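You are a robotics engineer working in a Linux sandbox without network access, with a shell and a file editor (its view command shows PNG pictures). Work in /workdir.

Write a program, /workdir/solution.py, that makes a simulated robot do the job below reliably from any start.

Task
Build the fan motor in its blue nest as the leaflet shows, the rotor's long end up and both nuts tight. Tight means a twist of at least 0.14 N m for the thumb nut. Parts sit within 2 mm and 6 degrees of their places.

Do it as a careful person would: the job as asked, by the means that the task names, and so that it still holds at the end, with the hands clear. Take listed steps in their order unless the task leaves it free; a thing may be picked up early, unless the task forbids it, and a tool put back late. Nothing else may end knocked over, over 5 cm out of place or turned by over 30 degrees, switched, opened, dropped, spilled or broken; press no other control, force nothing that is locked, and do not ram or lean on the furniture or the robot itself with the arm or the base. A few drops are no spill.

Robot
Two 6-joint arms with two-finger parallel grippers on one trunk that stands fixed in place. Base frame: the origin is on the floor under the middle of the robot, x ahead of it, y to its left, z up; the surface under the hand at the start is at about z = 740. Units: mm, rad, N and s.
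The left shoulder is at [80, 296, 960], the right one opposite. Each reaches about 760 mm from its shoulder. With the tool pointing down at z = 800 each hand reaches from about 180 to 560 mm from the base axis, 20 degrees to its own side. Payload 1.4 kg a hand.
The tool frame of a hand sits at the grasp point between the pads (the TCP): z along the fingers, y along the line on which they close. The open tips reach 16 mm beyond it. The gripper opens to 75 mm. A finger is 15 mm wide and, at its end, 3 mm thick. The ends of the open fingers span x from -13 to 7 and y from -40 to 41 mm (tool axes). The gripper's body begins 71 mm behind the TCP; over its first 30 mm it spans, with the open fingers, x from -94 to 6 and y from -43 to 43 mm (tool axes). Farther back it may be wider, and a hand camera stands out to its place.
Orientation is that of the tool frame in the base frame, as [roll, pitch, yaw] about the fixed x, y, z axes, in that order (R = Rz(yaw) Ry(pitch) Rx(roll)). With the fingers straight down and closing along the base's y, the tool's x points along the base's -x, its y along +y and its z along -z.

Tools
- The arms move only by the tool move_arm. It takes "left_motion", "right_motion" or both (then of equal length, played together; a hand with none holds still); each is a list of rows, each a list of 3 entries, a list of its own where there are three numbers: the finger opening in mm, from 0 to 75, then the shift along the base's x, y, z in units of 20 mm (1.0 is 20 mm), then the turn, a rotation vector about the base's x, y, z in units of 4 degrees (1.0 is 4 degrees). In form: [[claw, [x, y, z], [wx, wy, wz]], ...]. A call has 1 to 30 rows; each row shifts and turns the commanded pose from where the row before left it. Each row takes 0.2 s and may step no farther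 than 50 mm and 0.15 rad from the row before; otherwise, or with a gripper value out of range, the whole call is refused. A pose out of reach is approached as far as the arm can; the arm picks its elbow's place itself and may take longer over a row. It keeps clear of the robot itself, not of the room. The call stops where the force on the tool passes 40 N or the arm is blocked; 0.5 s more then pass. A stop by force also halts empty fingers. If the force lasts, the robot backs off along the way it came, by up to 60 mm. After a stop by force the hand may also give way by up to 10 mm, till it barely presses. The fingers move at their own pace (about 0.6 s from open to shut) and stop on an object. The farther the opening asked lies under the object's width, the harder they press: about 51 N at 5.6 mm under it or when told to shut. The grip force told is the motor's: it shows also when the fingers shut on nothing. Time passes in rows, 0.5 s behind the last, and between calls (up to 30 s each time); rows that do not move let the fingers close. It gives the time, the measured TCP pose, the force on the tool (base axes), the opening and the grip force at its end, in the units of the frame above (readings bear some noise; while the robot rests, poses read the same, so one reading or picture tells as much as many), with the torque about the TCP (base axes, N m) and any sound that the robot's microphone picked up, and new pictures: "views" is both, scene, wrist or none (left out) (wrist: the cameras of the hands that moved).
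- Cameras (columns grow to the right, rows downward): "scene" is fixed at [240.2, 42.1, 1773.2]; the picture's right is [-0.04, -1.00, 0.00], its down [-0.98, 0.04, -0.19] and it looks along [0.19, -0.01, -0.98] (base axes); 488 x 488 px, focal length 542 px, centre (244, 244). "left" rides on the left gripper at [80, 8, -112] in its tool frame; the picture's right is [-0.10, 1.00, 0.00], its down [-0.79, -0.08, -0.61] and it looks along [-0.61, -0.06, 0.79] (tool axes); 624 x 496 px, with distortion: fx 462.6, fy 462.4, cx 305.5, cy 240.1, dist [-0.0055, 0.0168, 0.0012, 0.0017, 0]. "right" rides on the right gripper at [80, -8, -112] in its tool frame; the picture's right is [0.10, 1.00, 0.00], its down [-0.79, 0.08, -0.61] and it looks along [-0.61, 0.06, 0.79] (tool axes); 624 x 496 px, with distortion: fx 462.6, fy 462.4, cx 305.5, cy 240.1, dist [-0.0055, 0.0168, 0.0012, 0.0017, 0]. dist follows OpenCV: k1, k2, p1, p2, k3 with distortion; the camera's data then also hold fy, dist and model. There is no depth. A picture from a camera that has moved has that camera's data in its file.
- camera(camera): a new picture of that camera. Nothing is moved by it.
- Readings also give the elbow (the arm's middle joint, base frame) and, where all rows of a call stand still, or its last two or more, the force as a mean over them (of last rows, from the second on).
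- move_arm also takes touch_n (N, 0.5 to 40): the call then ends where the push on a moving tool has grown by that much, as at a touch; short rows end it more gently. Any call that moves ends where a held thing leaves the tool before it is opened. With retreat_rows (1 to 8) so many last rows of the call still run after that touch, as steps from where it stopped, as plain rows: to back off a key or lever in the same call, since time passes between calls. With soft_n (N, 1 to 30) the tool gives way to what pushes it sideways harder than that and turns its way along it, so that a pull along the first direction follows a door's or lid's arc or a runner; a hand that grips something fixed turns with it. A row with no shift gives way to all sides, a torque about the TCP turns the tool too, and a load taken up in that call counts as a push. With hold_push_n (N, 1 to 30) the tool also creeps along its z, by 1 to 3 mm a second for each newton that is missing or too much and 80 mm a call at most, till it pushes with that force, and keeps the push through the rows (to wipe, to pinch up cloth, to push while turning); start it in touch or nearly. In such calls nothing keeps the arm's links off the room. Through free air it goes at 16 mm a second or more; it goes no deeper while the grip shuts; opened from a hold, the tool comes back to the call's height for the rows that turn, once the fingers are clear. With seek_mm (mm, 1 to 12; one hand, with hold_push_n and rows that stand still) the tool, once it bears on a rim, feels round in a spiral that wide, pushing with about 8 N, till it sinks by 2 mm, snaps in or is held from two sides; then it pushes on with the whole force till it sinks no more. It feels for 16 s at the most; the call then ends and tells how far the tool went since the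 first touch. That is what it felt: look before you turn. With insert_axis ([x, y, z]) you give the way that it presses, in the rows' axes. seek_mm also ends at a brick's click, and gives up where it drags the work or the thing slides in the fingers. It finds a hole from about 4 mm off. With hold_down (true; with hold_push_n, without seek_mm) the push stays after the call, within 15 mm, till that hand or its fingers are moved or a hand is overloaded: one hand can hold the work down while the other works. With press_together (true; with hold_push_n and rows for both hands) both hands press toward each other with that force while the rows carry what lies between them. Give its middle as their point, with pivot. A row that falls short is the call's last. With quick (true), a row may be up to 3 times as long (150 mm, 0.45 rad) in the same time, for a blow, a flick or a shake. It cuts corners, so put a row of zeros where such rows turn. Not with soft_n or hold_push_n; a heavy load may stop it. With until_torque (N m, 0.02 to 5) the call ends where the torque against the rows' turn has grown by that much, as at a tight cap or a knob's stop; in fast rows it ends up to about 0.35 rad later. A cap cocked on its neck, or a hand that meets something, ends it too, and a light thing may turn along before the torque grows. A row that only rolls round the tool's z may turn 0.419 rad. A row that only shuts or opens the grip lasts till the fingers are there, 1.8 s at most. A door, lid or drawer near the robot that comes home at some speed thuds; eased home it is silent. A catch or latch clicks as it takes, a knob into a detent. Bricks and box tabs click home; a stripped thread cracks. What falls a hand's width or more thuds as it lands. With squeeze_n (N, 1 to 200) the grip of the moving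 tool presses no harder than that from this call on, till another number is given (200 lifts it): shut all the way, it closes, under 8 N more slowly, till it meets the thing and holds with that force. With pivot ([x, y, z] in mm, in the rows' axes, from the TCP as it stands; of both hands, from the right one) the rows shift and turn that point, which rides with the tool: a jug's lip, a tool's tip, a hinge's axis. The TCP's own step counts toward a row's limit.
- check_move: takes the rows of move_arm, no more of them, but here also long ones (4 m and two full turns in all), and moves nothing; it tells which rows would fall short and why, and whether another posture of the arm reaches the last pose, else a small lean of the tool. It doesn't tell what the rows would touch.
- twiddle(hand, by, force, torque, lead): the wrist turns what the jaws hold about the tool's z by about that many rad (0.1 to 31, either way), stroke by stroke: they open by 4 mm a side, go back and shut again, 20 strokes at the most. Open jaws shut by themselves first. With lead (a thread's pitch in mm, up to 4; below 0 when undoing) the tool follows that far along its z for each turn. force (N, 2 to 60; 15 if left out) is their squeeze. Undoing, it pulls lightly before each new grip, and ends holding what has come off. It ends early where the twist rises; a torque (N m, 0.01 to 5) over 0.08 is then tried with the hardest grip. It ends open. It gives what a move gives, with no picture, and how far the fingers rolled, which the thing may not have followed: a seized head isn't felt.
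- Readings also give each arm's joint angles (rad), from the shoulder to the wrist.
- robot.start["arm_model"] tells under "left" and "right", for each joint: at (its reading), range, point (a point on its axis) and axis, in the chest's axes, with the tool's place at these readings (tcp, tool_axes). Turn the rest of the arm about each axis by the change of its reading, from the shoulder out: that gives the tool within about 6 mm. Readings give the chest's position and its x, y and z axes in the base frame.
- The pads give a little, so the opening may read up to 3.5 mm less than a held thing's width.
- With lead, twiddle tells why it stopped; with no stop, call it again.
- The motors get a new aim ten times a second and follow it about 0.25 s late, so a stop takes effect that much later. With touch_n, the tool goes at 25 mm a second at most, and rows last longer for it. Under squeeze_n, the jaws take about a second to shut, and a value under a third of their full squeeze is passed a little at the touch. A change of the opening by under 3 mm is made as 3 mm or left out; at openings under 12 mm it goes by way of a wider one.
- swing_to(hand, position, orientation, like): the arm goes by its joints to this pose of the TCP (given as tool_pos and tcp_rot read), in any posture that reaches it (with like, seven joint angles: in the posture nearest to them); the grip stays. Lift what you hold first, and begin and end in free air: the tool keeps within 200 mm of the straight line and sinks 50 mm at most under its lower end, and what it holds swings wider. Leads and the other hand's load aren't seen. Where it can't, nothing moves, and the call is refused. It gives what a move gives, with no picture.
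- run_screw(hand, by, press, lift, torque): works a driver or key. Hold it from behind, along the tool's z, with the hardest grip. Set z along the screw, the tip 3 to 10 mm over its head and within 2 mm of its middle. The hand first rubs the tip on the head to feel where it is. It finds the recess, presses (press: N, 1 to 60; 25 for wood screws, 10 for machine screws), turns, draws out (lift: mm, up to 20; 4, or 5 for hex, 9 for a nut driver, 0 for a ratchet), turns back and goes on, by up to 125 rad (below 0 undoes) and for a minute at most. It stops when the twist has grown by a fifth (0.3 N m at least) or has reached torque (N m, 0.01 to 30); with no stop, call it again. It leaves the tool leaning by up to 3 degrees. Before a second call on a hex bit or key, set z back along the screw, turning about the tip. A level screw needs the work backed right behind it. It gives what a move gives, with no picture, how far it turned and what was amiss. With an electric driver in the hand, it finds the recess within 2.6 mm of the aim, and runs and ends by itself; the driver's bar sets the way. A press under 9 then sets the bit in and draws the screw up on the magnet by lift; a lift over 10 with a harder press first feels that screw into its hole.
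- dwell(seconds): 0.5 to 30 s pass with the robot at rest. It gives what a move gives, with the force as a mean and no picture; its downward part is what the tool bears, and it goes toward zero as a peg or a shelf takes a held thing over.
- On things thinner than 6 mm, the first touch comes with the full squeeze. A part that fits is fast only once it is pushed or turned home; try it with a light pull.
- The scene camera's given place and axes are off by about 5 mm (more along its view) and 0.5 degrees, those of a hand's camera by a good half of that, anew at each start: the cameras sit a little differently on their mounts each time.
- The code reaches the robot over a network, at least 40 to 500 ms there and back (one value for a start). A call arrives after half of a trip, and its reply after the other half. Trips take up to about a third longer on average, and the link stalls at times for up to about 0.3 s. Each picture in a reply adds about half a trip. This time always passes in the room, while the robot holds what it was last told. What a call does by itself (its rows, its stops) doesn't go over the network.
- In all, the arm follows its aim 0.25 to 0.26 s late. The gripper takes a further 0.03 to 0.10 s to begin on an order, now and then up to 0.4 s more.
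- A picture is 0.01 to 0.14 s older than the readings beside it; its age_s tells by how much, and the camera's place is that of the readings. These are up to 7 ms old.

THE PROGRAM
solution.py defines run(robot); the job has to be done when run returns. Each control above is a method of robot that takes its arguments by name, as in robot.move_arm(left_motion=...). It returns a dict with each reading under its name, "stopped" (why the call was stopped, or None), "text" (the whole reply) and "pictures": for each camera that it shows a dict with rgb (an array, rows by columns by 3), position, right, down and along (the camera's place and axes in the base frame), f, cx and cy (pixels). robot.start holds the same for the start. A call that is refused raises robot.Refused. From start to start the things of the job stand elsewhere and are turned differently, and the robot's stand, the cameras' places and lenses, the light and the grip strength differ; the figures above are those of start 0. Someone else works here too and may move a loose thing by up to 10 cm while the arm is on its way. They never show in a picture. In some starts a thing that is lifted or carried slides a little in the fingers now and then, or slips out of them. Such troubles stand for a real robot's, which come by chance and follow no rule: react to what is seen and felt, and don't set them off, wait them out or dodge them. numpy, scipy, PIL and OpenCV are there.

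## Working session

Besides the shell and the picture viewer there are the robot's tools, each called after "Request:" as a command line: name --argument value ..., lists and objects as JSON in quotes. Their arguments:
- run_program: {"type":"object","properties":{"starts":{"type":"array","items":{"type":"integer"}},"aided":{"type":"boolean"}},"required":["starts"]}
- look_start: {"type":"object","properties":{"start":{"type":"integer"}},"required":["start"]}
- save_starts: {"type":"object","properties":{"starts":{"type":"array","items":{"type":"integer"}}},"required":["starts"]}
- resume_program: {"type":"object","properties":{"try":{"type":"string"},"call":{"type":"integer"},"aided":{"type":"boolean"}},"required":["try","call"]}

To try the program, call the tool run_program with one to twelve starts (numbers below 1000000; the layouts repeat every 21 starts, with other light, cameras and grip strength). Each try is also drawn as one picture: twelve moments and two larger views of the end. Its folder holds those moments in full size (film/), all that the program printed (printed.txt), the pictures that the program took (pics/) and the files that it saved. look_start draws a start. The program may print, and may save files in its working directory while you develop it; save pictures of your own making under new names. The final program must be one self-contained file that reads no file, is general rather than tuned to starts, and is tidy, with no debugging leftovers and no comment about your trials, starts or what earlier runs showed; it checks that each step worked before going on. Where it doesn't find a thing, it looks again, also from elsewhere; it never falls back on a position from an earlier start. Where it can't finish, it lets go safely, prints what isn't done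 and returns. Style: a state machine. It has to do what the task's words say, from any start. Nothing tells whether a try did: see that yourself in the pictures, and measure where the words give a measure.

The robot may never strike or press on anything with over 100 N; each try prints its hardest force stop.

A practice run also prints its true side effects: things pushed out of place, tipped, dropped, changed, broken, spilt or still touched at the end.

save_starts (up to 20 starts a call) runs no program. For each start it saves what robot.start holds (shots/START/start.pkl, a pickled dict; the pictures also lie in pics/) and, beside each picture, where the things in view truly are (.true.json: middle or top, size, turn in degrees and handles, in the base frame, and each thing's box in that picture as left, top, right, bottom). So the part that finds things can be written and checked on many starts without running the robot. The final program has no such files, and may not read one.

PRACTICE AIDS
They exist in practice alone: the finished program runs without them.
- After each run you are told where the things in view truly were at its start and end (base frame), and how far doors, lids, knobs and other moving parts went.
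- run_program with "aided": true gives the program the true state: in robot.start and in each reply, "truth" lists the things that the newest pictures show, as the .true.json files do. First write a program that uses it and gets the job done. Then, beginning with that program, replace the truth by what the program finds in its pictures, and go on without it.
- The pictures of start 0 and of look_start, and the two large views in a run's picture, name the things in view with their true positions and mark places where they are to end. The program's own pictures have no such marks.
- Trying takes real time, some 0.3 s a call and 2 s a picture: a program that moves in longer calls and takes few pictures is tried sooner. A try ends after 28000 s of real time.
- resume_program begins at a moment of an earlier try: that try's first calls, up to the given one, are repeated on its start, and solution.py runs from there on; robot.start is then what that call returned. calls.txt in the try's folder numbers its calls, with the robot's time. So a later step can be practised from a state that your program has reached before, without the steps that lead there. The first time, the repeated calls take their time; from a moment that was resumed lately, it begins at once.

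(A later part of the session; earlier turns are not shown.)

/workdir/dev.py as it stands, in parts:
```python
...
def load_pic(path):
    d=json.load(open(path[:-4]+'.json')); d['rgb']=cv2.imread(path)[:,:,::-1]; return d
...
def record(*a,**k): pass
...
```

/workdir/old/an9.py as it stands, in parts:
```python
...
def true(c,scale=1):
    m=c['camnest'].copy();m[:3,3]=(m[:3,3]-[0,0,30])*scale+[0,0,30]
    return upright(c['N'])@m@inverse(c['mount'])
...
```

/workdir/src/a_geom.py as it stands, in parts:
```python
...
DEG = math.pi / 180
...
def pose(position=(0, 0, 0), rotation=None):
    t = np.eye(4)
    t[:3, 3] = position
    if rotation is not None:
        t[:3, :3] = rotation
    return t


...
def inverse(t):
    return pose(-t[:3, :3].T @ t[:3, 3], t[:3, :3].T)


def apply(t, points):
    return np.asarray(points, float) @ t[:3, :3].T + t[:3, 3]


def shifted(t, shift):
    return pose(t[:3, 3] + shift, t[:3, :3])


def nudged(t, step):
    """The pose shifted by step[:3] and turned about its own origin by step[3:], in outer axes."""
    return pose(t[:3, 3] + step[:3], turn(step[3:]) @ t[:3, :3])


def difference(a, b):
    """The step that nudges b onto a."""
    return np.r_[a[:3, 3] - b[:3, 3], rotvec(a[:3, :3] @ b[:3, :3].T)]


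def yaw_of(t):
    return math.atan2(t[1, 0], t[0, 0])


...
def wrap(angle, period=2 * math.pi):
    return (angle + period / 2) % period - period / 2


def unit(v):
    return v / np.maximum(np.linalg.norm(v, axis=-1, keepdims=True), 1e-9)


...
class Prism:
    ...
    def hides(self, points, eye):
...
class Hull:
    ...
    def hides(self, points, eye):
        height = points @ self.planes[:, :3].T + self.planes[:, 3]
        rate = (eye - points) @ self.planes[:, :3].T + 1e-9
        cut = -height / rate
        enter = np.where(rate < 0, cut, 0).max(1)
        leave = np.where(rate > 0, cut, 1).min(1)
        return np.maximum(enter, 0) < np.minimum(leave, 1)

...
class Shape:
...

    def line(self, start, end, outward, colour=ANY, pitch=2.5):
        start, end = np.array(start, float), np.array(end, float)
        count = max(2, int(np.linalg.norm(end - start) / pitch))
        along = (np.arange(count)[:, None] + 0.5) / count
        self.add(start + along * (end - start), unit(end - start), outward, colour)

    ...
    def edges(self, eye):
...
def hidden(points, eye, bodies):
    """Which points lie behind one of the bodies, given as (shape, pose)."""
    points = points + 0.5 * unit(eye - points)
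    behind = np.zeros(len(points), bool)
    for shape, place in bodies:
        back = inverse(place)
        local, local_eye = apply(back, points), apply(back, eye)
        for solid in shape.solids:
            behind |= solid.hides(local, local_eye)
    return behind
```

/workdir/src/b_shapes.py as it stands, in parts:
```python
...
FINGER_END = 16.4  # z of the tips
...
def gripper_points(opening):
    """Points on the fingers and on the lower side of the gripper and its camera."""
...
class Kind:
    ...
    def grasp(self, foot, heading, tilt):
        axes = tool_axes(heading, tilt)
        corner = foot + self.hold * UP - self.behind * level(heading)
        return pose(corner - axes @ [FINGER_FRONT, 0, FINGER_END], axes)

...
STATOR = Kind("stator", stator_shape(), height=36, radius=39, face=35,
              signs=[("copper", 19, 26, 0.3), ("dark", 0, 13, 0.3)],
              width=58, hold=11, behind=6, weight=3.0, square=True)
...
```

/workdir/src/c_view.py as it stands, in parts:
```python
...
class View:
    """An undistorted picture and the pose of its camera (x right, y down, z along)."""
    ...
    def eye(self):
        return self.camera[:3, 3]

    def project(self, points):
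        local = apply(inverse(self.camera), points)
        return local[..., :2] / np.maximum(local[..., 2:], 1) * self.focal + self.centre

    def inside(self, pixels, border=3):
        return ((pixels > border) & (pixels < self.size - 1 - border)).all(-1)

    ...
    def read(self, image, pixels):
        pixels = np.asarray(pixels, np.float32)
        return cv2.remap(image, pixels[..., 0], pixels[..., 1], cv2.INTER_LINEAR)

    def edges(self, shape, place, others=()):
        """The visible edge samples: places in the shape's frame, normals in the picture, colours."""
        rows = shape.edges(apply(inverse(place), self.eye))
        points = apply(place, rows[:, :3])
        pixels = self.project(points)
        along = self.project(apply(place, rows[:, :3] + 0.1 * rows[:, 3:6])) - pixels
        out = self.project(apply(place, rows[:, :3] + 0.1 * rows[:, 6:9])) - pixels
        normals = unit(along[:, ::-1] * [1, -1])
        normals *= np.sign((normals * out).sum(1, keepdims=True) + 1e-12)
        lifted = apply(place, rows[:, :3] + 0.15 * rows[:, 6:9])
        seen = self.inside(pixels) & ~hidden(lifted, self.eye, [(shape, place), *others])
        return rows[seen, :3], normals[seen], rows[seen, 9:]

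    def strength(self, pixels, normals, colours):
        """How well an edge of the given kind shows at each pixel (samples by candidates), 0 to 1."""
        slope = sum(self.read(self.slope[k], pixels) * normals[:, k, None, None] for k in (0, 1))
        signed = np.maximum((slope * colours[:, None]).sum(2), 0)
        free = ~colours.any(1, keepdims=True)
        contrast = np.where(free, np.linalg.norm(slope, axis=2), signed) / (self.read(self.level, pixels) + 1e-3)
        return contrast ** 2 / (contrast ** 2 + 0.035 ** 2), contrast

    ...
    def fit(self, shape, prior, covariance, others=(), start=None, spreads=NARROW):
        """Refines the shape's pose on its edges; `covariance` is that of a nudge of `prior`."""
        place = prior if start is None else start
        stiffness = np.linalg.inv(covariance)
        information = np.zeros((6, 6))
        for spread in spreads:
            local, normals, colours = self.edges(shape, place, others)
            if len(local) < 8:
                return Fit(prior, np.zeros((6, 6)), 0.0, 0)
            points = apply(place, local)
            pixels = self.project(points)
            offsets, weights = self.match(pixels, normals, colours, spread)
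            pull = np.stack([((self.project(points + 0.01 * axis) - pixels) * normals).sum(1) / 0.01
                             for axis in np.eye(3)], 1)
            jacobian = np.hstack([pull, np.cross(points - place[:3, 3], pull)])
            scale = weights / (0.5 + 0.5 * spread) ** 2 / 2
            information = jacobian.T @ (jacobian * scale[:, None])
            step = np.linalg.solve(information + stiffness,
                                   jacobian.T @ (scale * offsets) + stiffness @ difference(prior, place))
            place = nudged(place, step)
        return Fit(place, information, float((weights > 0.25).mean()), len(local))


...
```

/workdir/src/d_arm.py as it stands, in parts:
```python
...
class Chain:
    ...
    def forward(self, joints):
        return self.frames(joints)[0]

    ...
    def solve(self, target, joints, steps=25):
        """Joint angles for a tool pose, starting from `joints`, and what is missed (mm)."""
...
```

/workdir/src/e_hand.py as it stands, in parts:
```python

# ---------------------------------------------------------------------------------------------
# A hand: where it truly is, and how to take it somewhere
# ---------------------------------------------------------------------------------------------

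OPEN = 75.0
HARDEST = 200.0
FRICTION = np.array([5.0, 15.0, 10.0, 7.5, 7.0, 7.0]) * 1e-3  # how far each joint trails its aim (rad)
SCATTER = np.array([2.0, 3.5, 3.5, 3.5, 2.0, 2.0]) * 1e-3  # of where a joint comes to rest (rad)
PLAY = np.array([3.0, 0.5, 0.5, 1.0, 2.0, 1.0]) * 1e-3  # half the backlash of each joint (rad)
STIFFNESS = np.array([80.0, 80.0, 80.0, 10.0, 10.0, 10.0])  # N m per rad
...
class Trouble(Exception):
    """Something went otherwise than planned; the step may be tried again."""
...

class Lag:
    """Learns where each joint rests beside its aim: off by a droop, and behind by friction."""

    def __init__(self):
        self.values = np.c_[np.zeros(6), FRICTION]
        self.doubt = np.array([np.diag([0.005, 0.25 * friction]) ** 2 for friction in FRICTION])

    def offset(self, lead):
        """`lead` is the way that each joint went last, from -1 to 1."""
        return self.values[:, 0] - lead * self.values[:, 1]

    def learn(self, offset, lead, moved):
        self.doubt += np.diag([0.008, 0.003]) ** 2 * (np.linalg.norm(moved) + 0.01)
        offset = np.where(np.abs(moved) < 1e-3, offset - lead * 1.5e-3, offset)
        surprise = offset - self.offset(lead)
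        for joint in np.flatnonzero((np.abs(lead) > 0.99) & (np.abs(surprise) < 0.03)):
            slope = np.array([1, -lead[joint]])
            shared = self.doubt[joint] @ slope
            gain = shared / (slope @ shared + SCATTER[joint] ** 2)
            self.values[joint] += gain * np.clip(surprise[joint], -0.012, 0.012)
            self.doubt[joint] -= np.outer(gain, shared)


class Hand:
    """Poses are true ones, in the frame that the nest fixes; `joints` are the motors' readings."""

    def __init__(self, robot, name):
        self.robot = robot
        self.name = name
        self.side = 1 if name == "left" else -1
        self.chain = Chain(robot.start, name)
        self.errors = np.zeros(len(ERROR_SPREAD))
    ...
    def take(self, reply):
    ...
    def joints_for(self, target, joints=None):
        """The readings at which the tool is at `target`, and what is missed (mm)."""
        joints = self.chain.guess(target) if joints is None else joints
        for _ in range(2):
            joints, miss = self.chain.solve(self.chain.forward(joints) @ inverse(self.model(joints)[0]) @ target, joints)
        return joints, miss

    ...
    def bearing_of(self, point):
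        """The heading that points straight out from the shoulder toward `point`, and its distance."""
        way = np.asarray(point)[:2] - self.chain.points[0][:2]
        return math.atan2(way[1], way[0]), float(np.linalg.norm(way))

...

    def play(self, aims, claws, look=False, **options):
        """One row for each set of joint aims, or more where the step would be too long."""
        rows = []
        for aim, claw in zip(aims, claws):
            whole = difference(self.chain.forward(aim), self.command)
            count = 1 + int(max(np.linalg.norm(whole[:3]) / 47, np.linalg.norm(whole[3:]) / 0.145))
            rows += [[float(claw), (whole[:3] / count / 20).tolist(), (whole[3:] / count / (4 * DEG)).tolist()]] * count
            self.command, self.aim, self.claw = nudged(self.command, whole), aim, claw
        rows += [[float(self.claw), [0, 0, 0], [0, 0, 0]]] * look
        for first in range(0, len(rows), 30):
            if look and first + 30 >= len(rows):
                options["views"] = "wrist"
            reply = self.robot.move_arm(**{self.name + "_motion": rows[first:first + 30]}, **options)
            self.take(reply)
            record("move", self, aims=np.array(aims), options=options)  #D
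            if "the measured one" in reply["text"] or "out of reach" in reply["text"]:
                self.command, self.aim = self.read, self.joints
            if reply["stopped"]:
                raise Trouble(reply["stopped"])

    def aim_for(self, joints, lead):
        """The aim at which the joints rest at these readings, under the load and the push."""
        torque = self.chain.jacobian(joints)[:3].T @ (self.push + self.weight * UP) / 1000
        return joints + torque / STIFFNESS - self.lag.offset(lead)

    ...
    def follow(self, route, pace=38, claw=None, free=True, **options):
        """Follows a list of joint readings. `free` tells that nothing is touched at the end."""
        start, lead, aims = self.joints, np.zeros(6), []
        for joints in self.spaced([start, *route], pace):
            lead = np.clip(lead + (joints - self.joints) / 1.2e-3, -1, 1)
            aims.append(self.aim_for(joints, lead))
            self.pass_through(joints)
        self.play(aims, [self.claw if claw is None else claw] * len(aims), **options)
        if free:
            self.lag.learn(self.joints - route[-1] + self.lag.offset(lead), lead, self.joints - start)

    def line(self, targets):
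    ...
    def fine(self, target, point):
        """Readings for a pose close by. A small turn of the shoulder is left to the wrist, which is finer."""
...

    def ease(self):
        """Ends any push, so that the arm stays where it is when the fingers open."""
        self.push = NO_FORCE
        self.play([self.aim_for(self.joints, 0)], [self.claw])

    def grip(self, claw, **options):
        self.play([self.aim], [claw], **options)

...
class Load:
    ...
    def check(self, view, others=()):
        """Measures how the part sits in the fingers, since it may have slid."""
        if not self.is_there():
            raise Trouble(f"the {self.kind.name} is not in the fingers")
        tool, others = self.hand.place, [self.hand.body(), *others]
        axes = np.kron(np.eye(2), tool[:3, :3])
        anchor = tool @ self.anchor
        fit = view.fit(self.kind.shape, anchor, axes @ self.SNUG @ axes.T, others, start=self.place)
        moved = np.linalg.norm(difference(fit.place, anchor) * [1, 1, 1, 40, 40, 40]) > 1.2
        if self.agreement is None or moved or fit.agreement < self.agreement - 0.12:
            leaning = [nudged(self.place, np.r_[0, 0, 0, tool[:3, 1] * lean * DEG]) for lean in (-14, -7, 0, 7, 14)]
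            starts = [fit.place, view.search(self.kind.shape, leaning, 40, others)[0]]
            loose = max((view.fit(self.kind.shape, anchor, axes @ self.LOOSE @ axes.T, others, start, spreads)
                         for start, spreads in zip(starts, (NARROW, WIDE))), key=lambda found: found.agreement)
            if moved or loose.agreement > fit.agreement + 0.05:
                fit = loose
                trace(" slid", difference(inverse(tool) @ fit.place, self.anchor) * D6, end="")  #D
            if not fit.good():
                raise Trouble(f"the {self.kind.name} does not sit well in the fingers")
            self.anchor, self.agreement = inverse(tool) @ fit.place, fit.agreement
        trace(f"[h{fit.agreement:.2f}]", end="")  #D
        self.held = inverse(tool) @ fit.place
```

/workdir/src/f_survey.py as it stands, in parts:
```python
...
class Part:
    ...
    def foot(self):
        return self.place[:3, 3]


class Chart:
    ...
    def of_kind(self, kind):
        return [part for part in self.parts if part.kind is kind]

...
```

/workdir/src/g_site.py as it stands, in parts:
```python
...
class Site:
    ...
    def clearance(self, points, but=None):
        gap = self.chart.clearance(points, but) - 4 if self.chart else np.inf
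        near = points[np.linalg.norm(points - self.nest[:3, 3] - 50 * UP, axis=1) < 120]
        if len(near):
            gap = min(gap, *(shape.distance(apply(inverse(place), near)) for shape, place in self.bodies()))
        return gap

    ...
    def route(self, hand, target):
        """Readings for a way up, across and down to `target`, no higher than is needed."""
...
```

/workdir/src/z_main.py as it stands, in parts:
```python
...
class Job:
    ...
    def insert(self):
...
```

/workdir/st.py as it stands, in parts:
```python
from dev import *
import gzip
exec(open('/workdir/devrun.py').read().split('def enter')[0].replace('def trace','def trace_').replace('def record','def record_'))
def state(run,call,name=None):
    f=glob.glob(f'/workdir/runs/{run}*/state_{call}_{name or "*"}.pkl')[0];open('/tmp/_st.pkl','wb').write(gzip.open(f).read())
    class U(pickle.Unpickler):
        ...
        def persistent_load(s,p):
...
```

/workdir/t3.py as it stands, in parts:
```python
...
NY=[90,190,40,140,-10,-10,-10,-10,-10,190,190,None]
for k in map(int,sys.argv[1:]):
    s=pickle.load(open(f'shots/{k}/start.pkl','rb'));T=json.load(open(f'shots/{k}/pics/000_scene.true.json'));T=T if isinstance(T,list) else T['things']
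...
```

```bash
cd /workdir && cat runs/037*/log.txt
```

```text
zero
[[ 0  0  0  0  0  0  0  0  0  0  0  0  0  0  0  0  0  0  0  0  0  0  0  0]
 [ 0  0  0  0  0  0  0  0  0  0  0  0  0  0  0  0  0  0  0  0  0  0  0  0]
 [ 0  0  0  0  0  0  0  0  0  0  0  0  0  0  0  0  0  0  0  0  0  0  0  0]
 [ 0  0  0  0  0  0  0  0  0  0  0  0  0  0  0  0  0  0  0  0  0  0  0  0]
 [ 0  0  0  0  0  0  0  0  0  0  0  0  0  0  0  0  0  0  0  0  0  0  0  0]
 [-1  0  0  0  0  0  0  0  0  0  0  0  0  0  0  0  0  0  0  0  0  0  0  0]]
  off [ 4.6   0.45 -1.23 -2.99  2.11  1.88] [0.05 0.09 0.05 0.   0.03 0.11]
zero x6
[[0 0 0 0 0 0 0 0 0 0 0 0 0 0 0 0 0 0 0 0 0 0 0 0]
 [0 0 0 0 0 0 0 0 0 0 0 0 0 0 0 0 0 0 0 0 0 0 0 0]
 [0 0 0 0 0 0 0 0 0 0 0 0 0 0 0 0 0 0 0 0 0 0 0 0]
 [0 0 0 0 0 0 0 0 0 0 0 0 0 0 0 0 0 0 0 0 0 0 0 0]
 [0 0 0 0 0 0 0 0 0 0 0 0 0 0 0 0 0 0 0 0 0 0 0 0]
 [0 0 0 0 0 0 0 0 0 0 0 0 0 0 0 0 0 0 0 0 0 0 0 0]]
  off [ 4.61  0.47 -1.24 -2.99  2.11  1.85] [0. 0. 0. 0. 0. 0.]
tiny
[[ 0  0  0  0  0 -4  0  0  0  0  0  0  1  0  0  0 -1  0  0  0  0  0  1  0]
 [ 0  0  0  0  0  0  0  0  0  0  0  0  0  0  0  0  0  0  0  0  1  0  0  0]
 [ 0  0  0  0  0  0  0  0  0  0  0  0  0  0 -1  0  0  0  0  0  5  0  9  0]
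 [ 0  0  0  0  0 -2  0  0  0  0  0  0  0  0  1  0 -1  0  0  0  0  0 -4  0]
 [ 0  0  0  0  0 -4  1  0  0  0  0  0  0  0  0  0  0  0  0  0  0  0  0  0]
 [ 0  0  0  0  0 -2  0  0  0  0  1  0  0  0  0  0  0  0  0  0  0  0  0  0]]
  off [ 2.44  0.45  0.25 -4.76  0.51  1.46] [1.3  0.31 3.77 1.5  0.97 0.58]
small
[[ 0 -1  1 -1  0  0  0  0  0 -1  1  0  0  0  0  0  0  4 -4  0  1 -1  0  1]
 [ 0  0  0  0  0  0 -1  0 -1  1 -1  1  0  0  0  0 -1  1 -1  0  0  0  0  0]
 [ 0  0  0  0  0  0  1  0 -4 -4 -4 -1  0  0  0  1  0 -1  0  0  0  0  0  0]
 [ 0  0  0  0  0  0  0  0  4  7  1  0  0  0  0 -1  0  1  0  0  0  0  0  0]
 [ 0  0  0  0  0  0  0  0  0 -1  1  0  0  0  0  0  0  0  0  0  0  0  0  0]
 [ 0 -2  2 -1  0  0  0  1 -1  0  2  0  0  0  0  0  0  0 -1  1  0 -1  0  2]]
  off [ 1.5   0.49  5.76 -1.33 -0.14  1.22] [0.9  0.46 5.68 5.72 0.29 0.69]
j2 band
[[ -1   1  -1   1   2  -3   1  -1   0  -1   1  -1   2   0  -2   1   1   0   0   0  -2   1   0   1]
 [ -1   1  -1   1  -1   1  -1   1  -1   2  -2   2  -2   2  -1   1   0   0  -1   1  -1   1  -1   2]
 [ -1   0  -2   9  -4   2  -3   1  -1   5  -1   1 -20   1   4   2  -6   7   9   0  -2   0  -1   8]
 [ -2   4  -4   0   4  -4   5  -8   2  -8   4   0  14  -2  -7   0   3  -5  -9   9   3  -4   3  -6]
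 [  0   0   0   0   3  -1   0   0  -1  -1   1  -1   1   0   0   0   0   1   0   0   0   0   0   0]
 [ -2   1  -1   1   0   0   0  -1  -1   0   0   1   0   0  -2   1  -1   2   0   0  -1   1  -2   2]]
  off [2.11 0.35 1.65 0.92 1.43 1.29] [1.01 0.79 6.05 4.76 0.87 0.75]
j2 move
[[ -2   0   1  -1   0   0   3  -1  -1   0   1   2  -3   1   0  -1   0   0   0   0   0   2  -2   0]
 [ -5  10 -12   6  -4   8  -3   6  -3   4  -4   1  -7  12 -10  12  -9  10 -10   4  -5   3  -6   7]
 [ -6 -11  10   4  -2  -3  -8  11 -14   2  -9   9  -2   2   3   3  -5   0  -4   2  -4  11  -2  -2]
 [  9  -2  -4  -4   6   3   4  -5   8  -5   9 -11   1  -5   4   0   3   4  -6   0   6 -11   4   1]
 [  0   0   1   0   0   0   0   0   0   0   1   0   0   0   0   0   0   0   0   0   0   0   0   0]
 [ -2   0   1  -1   0   0   1   0   0   0   0   0  -1   1   0   0  -2   0   0   0   0   1   0  -1]]
  off [ 1.62  5.22 -2.6   1.63  1.84  1.04] [1.01 4.78 6.34 4.27 0.18 0.72]
```

```bash
cd /workdir && cat > a6.py <<'E'
exec(open('t3.py').read().split('    out=f')[0].replace('map(int,sys.argv[1:])','[9]'))
print([(p.kind.name,p.foot[:2],round(yaw_of(p.place)/DEG)) for p in ch.parts])
p=ch.of_kind(STATOR)[0]
for h in H:
  b,d=h.bearing_of(p.foot)
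  for tilt in (34,38,42,46,50,54):
    for sw in wrap(yaw_of(p.place)-b,90*DEG)+np.array([-90,0,90])*DEG:
        if abs(sw)>1.2: continue
        g=STATOR.grasp(p.foot,b+sw,tilt*DEG);q,m=h.joints_for(g)
        print(h.name,round(d),tilt,round(sw/DEG),'q3',q[2].round(2),'miss',round(m),'gap',round(float(site.clearance(apply(g,gripper_points(75)),p)),1),'low',apply(g,gripper_points(75))[-35:,2].min().round()-740)
E
python a6.py
```

```text
[('bearing', array([436., 452.]), 1), ('bearing', array([483., 100.]), 41), ('stator', array([662.,  44.]), 40), ('rotor', array([470.,  44.]), -138), ('front bracket', array([371., 148.]), -74), ('thumb nut', array([579., 288.]), -91), ('thumb nut', array([ 662., -103.]), 128)]
left 654 34 -27 q3 0.03 miss 25 gap 1.1 low 61.0
left 654 34 63 q3 0.07 miss 75 gap 2.2 low 61.0
left 654 38 -27 q3 0.42 miss 15 gap -0.2 low 51.0
left 654 38 63 q3 0.19 miss 71 gap 1.1 low 51.0
left 654 42 -27 q3 0.55 miss 0 gap -1.5 low 40.0
left 654 42 63 q3 0.43 miss 62 gap -0.2 low 40.0
left 654 46 -27 q3 0.8 miss 0 gap -2.1 low 30.0
left 654 46 63 q3 0.52 miss 54 gap -1.5 low 30.0
left 654 50 -27 q3 0.96 miss 0 gap -3.2 low 19.0
left 654 50 63 q3 0.03 miss 51 gap -2.1 low 19.0
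left 654 54 -27 q3 1.08 miss 0 gap -4.3 low 8.0
left 654 54 63 q3 0.09 miss 47 gap -4.0 low 8.0
right 693 34 10 q3 0.64 miss 41 gap 2.2 low 61.0
right 693 38 10 q3 0.64 miss 29 gap 1.1 low 51.0
right 693 42 10 q3 0.03 miss 21 gap -0.2 low 40.0
right 693 46 10 q3 0.4 miss 3 gap -1.5 low 30.0
right 693 50 10 q3 0.64 miss 0 gap -2.1 low 19.0
right 693 54 10 q3 0.84 miss 0 gap -4.0 low 8.0
```

```bash
cd /workdir && python -c "
import json
T=json.load(open('shots/9/pics/000_scene.true.json'));T=T if isinstance(T,list) else T['things']
print([(t['name'],t['centre']) for t in T])"; python - <<'E'
import cv2,numpy as np
a=cv2.imread('/workdir/shots/9/pics/000_scene.png');b=cv2.imread('/workdir/shots/9/pics/000_right.png')[::-1,::-1]
cv2.imwrite('/workdir/tmp/a.png',np.hstack([cv2.resize(a,(794,794),interpolation=cv2.INTER_CUBIC),cv2.resize(b,(998,794),interpolation=cv2.INTER_CUBIC)]))
E
```

```text
[('ball bearing', [436.0, 452.0, 743.0]), ('ball bearing', [483.0, 100.0, 743.0]), ('wound stator', [662.0, 44.0, 758.0]), ('rotor', [470.0, 44.0, 786.0]), ('front motor bracket', [371.0, 148.0, 752.0]), ('thumb nut', [579.0, 288.0, 746.0]), ('thumb nut', [662.0, -103.0, 746.0]), ('rear motor bracket', [535.0, 190.0, 783.0])]
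```

View /workdir/tmp/a.png

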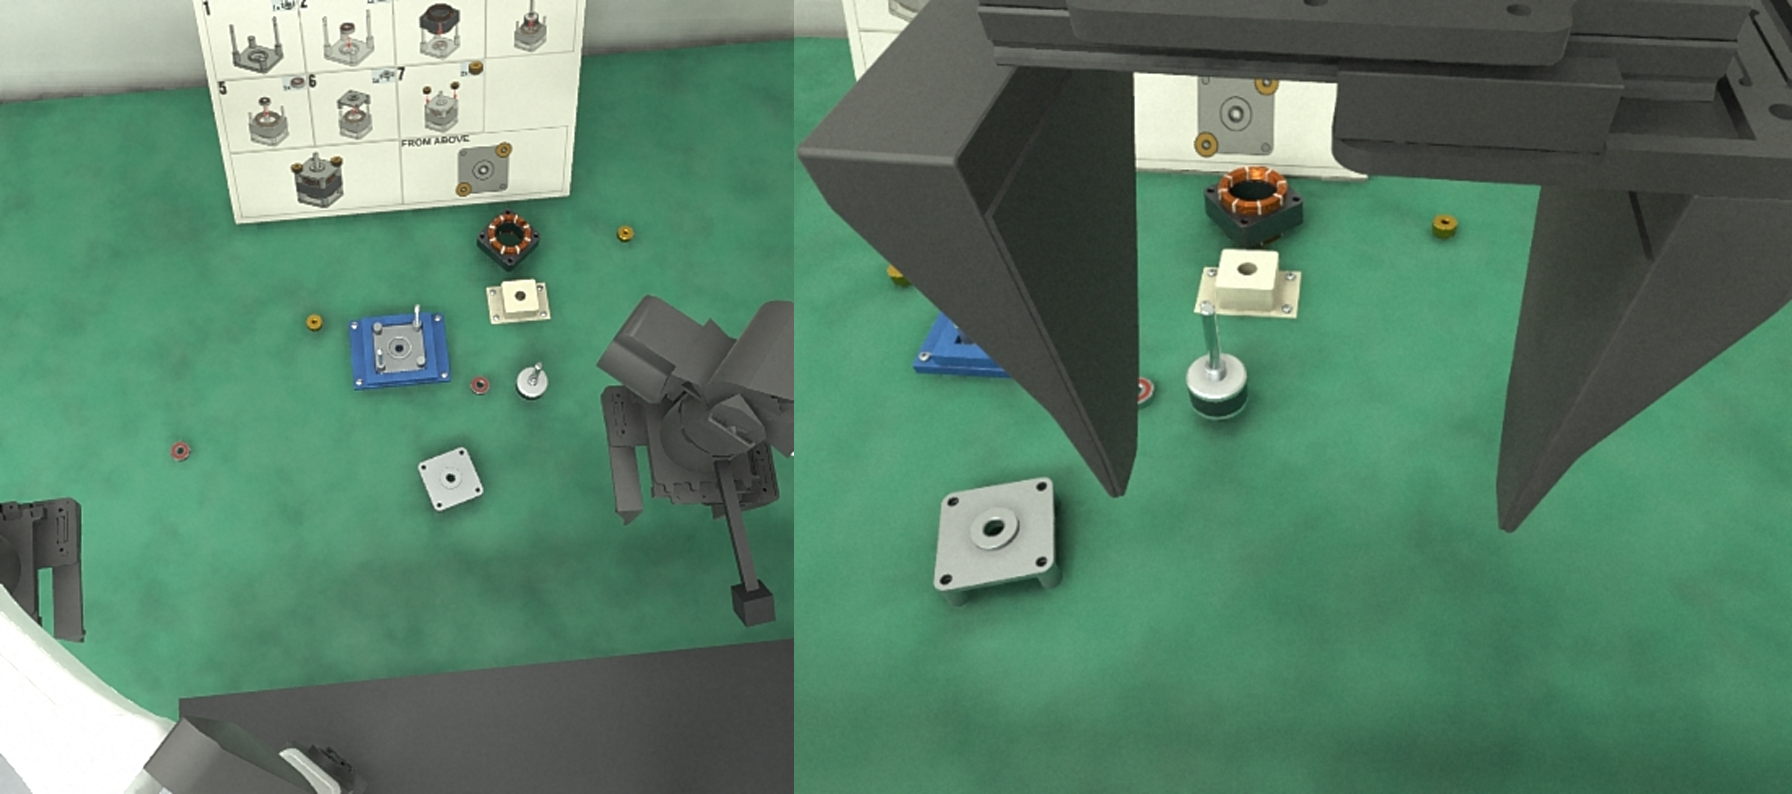

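```bash
cd /workdir && python - <<'E'
def sub(p,pairs):
    s=open(p).read()
    for a,b in pairs:
        assert s.count(a)==1,(p,a,s.count(a))
        s=s.replace(a,b)
    open(p,'w').write(s)
open('sub.py','w').write('''def sub(p,*pairs):
    p='/workdir/src/'+p;s=open(p).read()
    for a,b in pairs:
        if isinstance(a,tuple):
            i=s.index(a[0]);assert s.count(a[0])==1,(p,a[0],s.count(a[0]));j=s.index(a[1],i+1) if a[1] else len(s);s=s[:i]+b+s[j:]
        else:
            assert s.count(a)==1,(p,a,s.count(a))
            s=s.replace(a,b)
    open(p,'w').write(s)
''')
E
python - <<'E'
import sys;sys.path.insert(0,'/workdir')
from sub import sub
sub('a_geom.py',(("    behind = np.zeros(len(points), bool)\n","\n\n# ---------------------------------------------------------------------------------------------\n# The gripper") if False else """    behind = np.zeros(len(points), bool)
    for shape, place in bodies:
        back = inverse(place)
        local, local_eye = apply(back, points), apply(back, eye)
        for solid in shape.solids:
            behind |= solid.hides(local, local_eye)
    return behind
""","""    behind = np.zeros(len(points), bool)
    for shape, place in bodies:
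        back = inverse(place)
        local, local_eye = apply(back, points), apply(back, eye)
        for solid in shape.solids[::-1]:
            behind[~behind] = solid.hides(local[~behind], local_eye)
    return behind
"""),
("""    def line(self, start, end, outward""","""    def rods(self):
        \"\"\"Balls (x, y, z, radius) that fill the thin upright solids, such as studs.\"\"\"
        return np.array([[*solid.centre, z, solid.half[0]] for solid in self.solids if solid.half[0] < 4
                         for z in np.arange(solid.z[1] - 1, solid.z[0], -3)]).reshape(-1, 4)

    def line(self, start, end, outward"""))
sub('c_view.py',(("        points = apply(place, rows[:, :3])\n        pixels = self.project(points)\n        along","    def strength"),"""        rows = rows[self.inside(self.project(apply(place, rows[:, :3])))]
        rows = rows[~hidden(apply(place, rows[:, :3] + 0.15 * rows[:, 6:9]), self.eye, [(shape, place), *others])]
        pixels = self.project(apply(place, rows[:, :3]))
        along = self.project(apply(place, rows[:, :3] + 0.1 * rows[:, 3:6])) - pixels
        out = self.project(apply(place, rows[:, :3] + 0.1 * rows[:, 6:9])) - pixels
        normals = unit(along[:, ::-1] * [1, -1])
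        return rows[:, :3], normals * np.sign((normals * out).sum(1, keepdims=True) + 1e-12), rows[:, 9:]

"""),
("""        information = np.zeros((6, 6))
        for spread in spreads:
            local, normals, colours = self.edges(shape, place, others)
""","""        sampled = None
        for spread in spreads:
            if sampled is None or separation(place, sampled) > 1:
                sampled = place
                local, normals, colours = self.edges(shape, place, others)
"""))
sub('a_geom.py',("def yaw_of(t):","""def separation(a, b):
    \"\"\"About how far the points of a small thing differ between two poses.\"\"\"
    return float(np.linalg.norm(difference(a, b) * [1, 1, 1, 40, 40, 40]))


def yaw_of(t):"""))
sub('e_hand.py',(("class Lag:","class Hand:"),'''class Lag:
    """Learns where the joints rest beside their aim: off by a droop, and behind by friction."""

    def __init__(self):
        self.values = np.r_[np.zeros(6), FRICTION]
        self.doubt = np.diag(np.r_[[0.002] * 6, 0.25 * FRICTION, [1.0] * 3] ** 2)

    def offset(self, lead):
        """`lead` is the way that each joint went last, from -1 to 1."""
        return self.values[:6] - lead * self.values[6:]

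    def learn(self, surprise, lead, way, jacobian):
        """Takes in how far the joints missed. Returns the share of it that is drift of the commanded pose."""
        self.doubt += np.diag(np.r_[np.full(6, 0.0015 ** 2 * way), (0.15 * FRICTION) ** 2 * way, [0.15 ** 2] * 3])
        moved = np.abs(lead) > 0.99
        per_mm = np.linalg.pinv(jacobian)[moved, :3]
        slopes = np.hstack([np.eye(6)[moved], -np.diag(lead)[moved], per_mm])
        spread = slopes @ self.doubt @ slopes.T + np.diag(SCATTER[moved] ** 2) + per_mm @ per_mm.T * WANDER ** 2
        weighted = np.linalg.solve(spread, surprise[moved])
        step = self.doubt @ slopes.T @ weighted * 4 / max(4.0, math.sqrt(surprise[moved] @ weighted))
        self.doubt -= self.doubt @ slopes.T @ np.linalg.solve(spread, slopes @ self.doubt)
        self.values += step[:12]
        return step[12:]


'''),
("FRICTION = np.array([5.0, 15.0, 10.0, 7.5, 7.0, 7.0])","FRICTION = np.array([5.5, 15.0, 8.0, 6.5, 7.5, 5.0])"),
("SCATTER = np.array([2.0, 3.5, 3.5, 3.5, 2.0, 2.0]) * 1e-3  # of where a joint comes to rest (rad)\n","SCATTER = np.array([1.5, 3.0, 3.5, 3.5, 2.0, 2.0]) * 1e-3  # of where a joint comes to rest (rad)\nWANDER = 0.7  # of where the tool comes to rest besides (mm)\n"),
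("""            self.lag.learn(self.joints - route[-1] + self.lag.offset(lead), lead, self.joints - start)
""","""            record("land", self, miss=self.joints - route[-1], lead=lead, way=route[-1] - start)  #D
            way, jacobian = np.linalg.norm(self.joints - start), self.chain.jacobian(self.joints)
            self.command = shifted(self.command, self.lag.learn(self.joints - route[-1], lead, way, jacobian))
"""),
(("    def play(self","    def aim_for"),'''    def play(self, aims, claw, **options):
        """One row for each set of joint aims, or more where the step would be too long."""
        steps = []
        for aim in aims:
            whole = difference(self.chain.forward(aim), self.command)
            count = 1 + int(max(np.linalg.norm(whole[:3]) / 47, np.linalg.norm(whole[3:]) / 0.145))
            steps += [whole / count] * count
            self.command, self.aim = nudged(self.command, whole), aim
        self.send(steps, claw, **options)

    def send(self, steps, claw, look=False, **options):
        self.claw = float(claw)
        rows = [[self.claw, (step[:3] / 20).tolist(), (step[3:] / (4 * DEG)).tolist()]
                for step in steps + [np.zeros(6)] * look]
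        for first in range(0, len(rows), 30):
            if look and first + 30 >= len(rows):
                options["views"] = "wrist"
            reply = self.robot.move_arm(**{self.name + "_motion": rows[first:first + 30]}, **options)
            self.take(reply)
            record("move", self, options=options)  #D
            if "the measured one" in reply["text"] or "out of reach" in reply["text"]:
                self.command, self.aim = self.read, self.joints
            if reply["stopped"]:
                raise Trouble(reply["stopped"])

'''),
("self.play(aims, [self.claw if claw is None else claw] * len(aims), **options)","self.play(aims, self.claw if claw is None else claw, **options)"),
("self.play([self.aim_for(self.joints, 0)], [self.claw])","self.play([self.aim_for(self.joints, 0)], self.claw)"),
("self.play([self.aim], [claw], **options)","self.send([np.zeros(6)], claw, **options)"),
("""    def ease(self):""",'''    def settle(self, target, tolerance, claw=None):
        """Goes to a pose close by, and again while the readings tell that it was missed."""
        for attempt in range(8):
            if np.abs(difference(self.place, target)[:3]).max() < tolerance * (1 + 0.1 * attempt):
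                return
            self.follow([self.fine(target, apply(target, [0, 0, FINGER_END]))], pace=3, claw=claw)

    def ease(self):'''),
("np.linalg.norm(difference(fit.place, anchor) * [1, 1, 1, 40, 40, 40]) > 1.2","separation(fit.place, anchor) > 1.2"))
E
cat > a7.py <<'E'
from st import *
import time
# colours of the cream block and the bracket
for run in sorted(glob.glob('shots/*'))[:20]:
    T=json.load(open(run+'/pics/000_scene.true.json'));T=T if isinstance(T,list) else T['things']
    n=[t for t in T if t['name'].startswith('rear')];b=[t for t in T if t['name'].startswith('front')]
    if not n or not b: continue
    for cam in ('left','right'):
        v=View(load_pic(f'{run}/pics/000_{cam}.png'));logs=np.log(v.rgb+10);r,bl,li=logs[...,0]-logs[...,1],logs[...,2]-logs[...,1],logs.mean(2)
        g=(r<-.25)&(bl<.1);r,bl,li=(c-np.median(c[g]) for c in (r,bl,li));out=[]
        for c in (np.array([*n[0]['centre'][:2],762])+[45,-146,0],np.array([*b[0]['centre'][:2],760])):
            u=v.project(c)
            if not v.inside(u,25): out.append(None);continue
            x,y=u.astype(int);sl=(slice(y-24,y+24),slice(x-24,x+24));m=(li[sl]>.1)&(r[sl]>.3)
            out.append(np.array([np.median(q[sl][m]) for q in (r,bl,li)]) if m.sum()>400 else None)
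        if any(o is not None for o in out): print(run,cam,*out)
E
python a7.py
```

```text
shots/0 left [0.56 0.07 0.38] None
shots/0 right [0.56 0.09 0.63] [0.52 0.19 0.41]
shots/1 left [0.54 0.08 0.55] None
shots/1 right [0.56 0.12 0.78] [0.52 0.19 0.5 ]
shots/10 left None [0.51 0.2  0.45]
shots/10 right [0.54 0.1  0.8 ] [0.51 0.2  0.51]
shots/11 right [0.56 0.09 0.81] [0.51 0.18 0.44]
shots/12 left None [0.52 0.2  0.38]
shots/12 right [0.55 0.07 0.58] [0.52 0.21 0.64]
shots/13 left None [0.53 0.19 0.35]
shots/14 left None [0.52 0.19 0.27]
shots/14 right None [0.52 0.2  0.51]
shots/17 right [0.54 0.09 0.57] [0.52 0.19 0.39]
shots/2 right [0.53 0.09 0.55] [0.51 0.2  0.53]
shots/4 right [0.54 0.09 0.57] [0.52 0.2  0.4 ]
shots/6 right [0.57 0.08 0.76] None
shots/7 right [0.56 0.08 0.54] [0.52 0.2  0.4 ]
shots/8 right [0.56 0.09 0.61] [0.52 0.19 0.46]
shots/9 right [0.54 0.13 0.79] [0.52 0.21 0.53]
```

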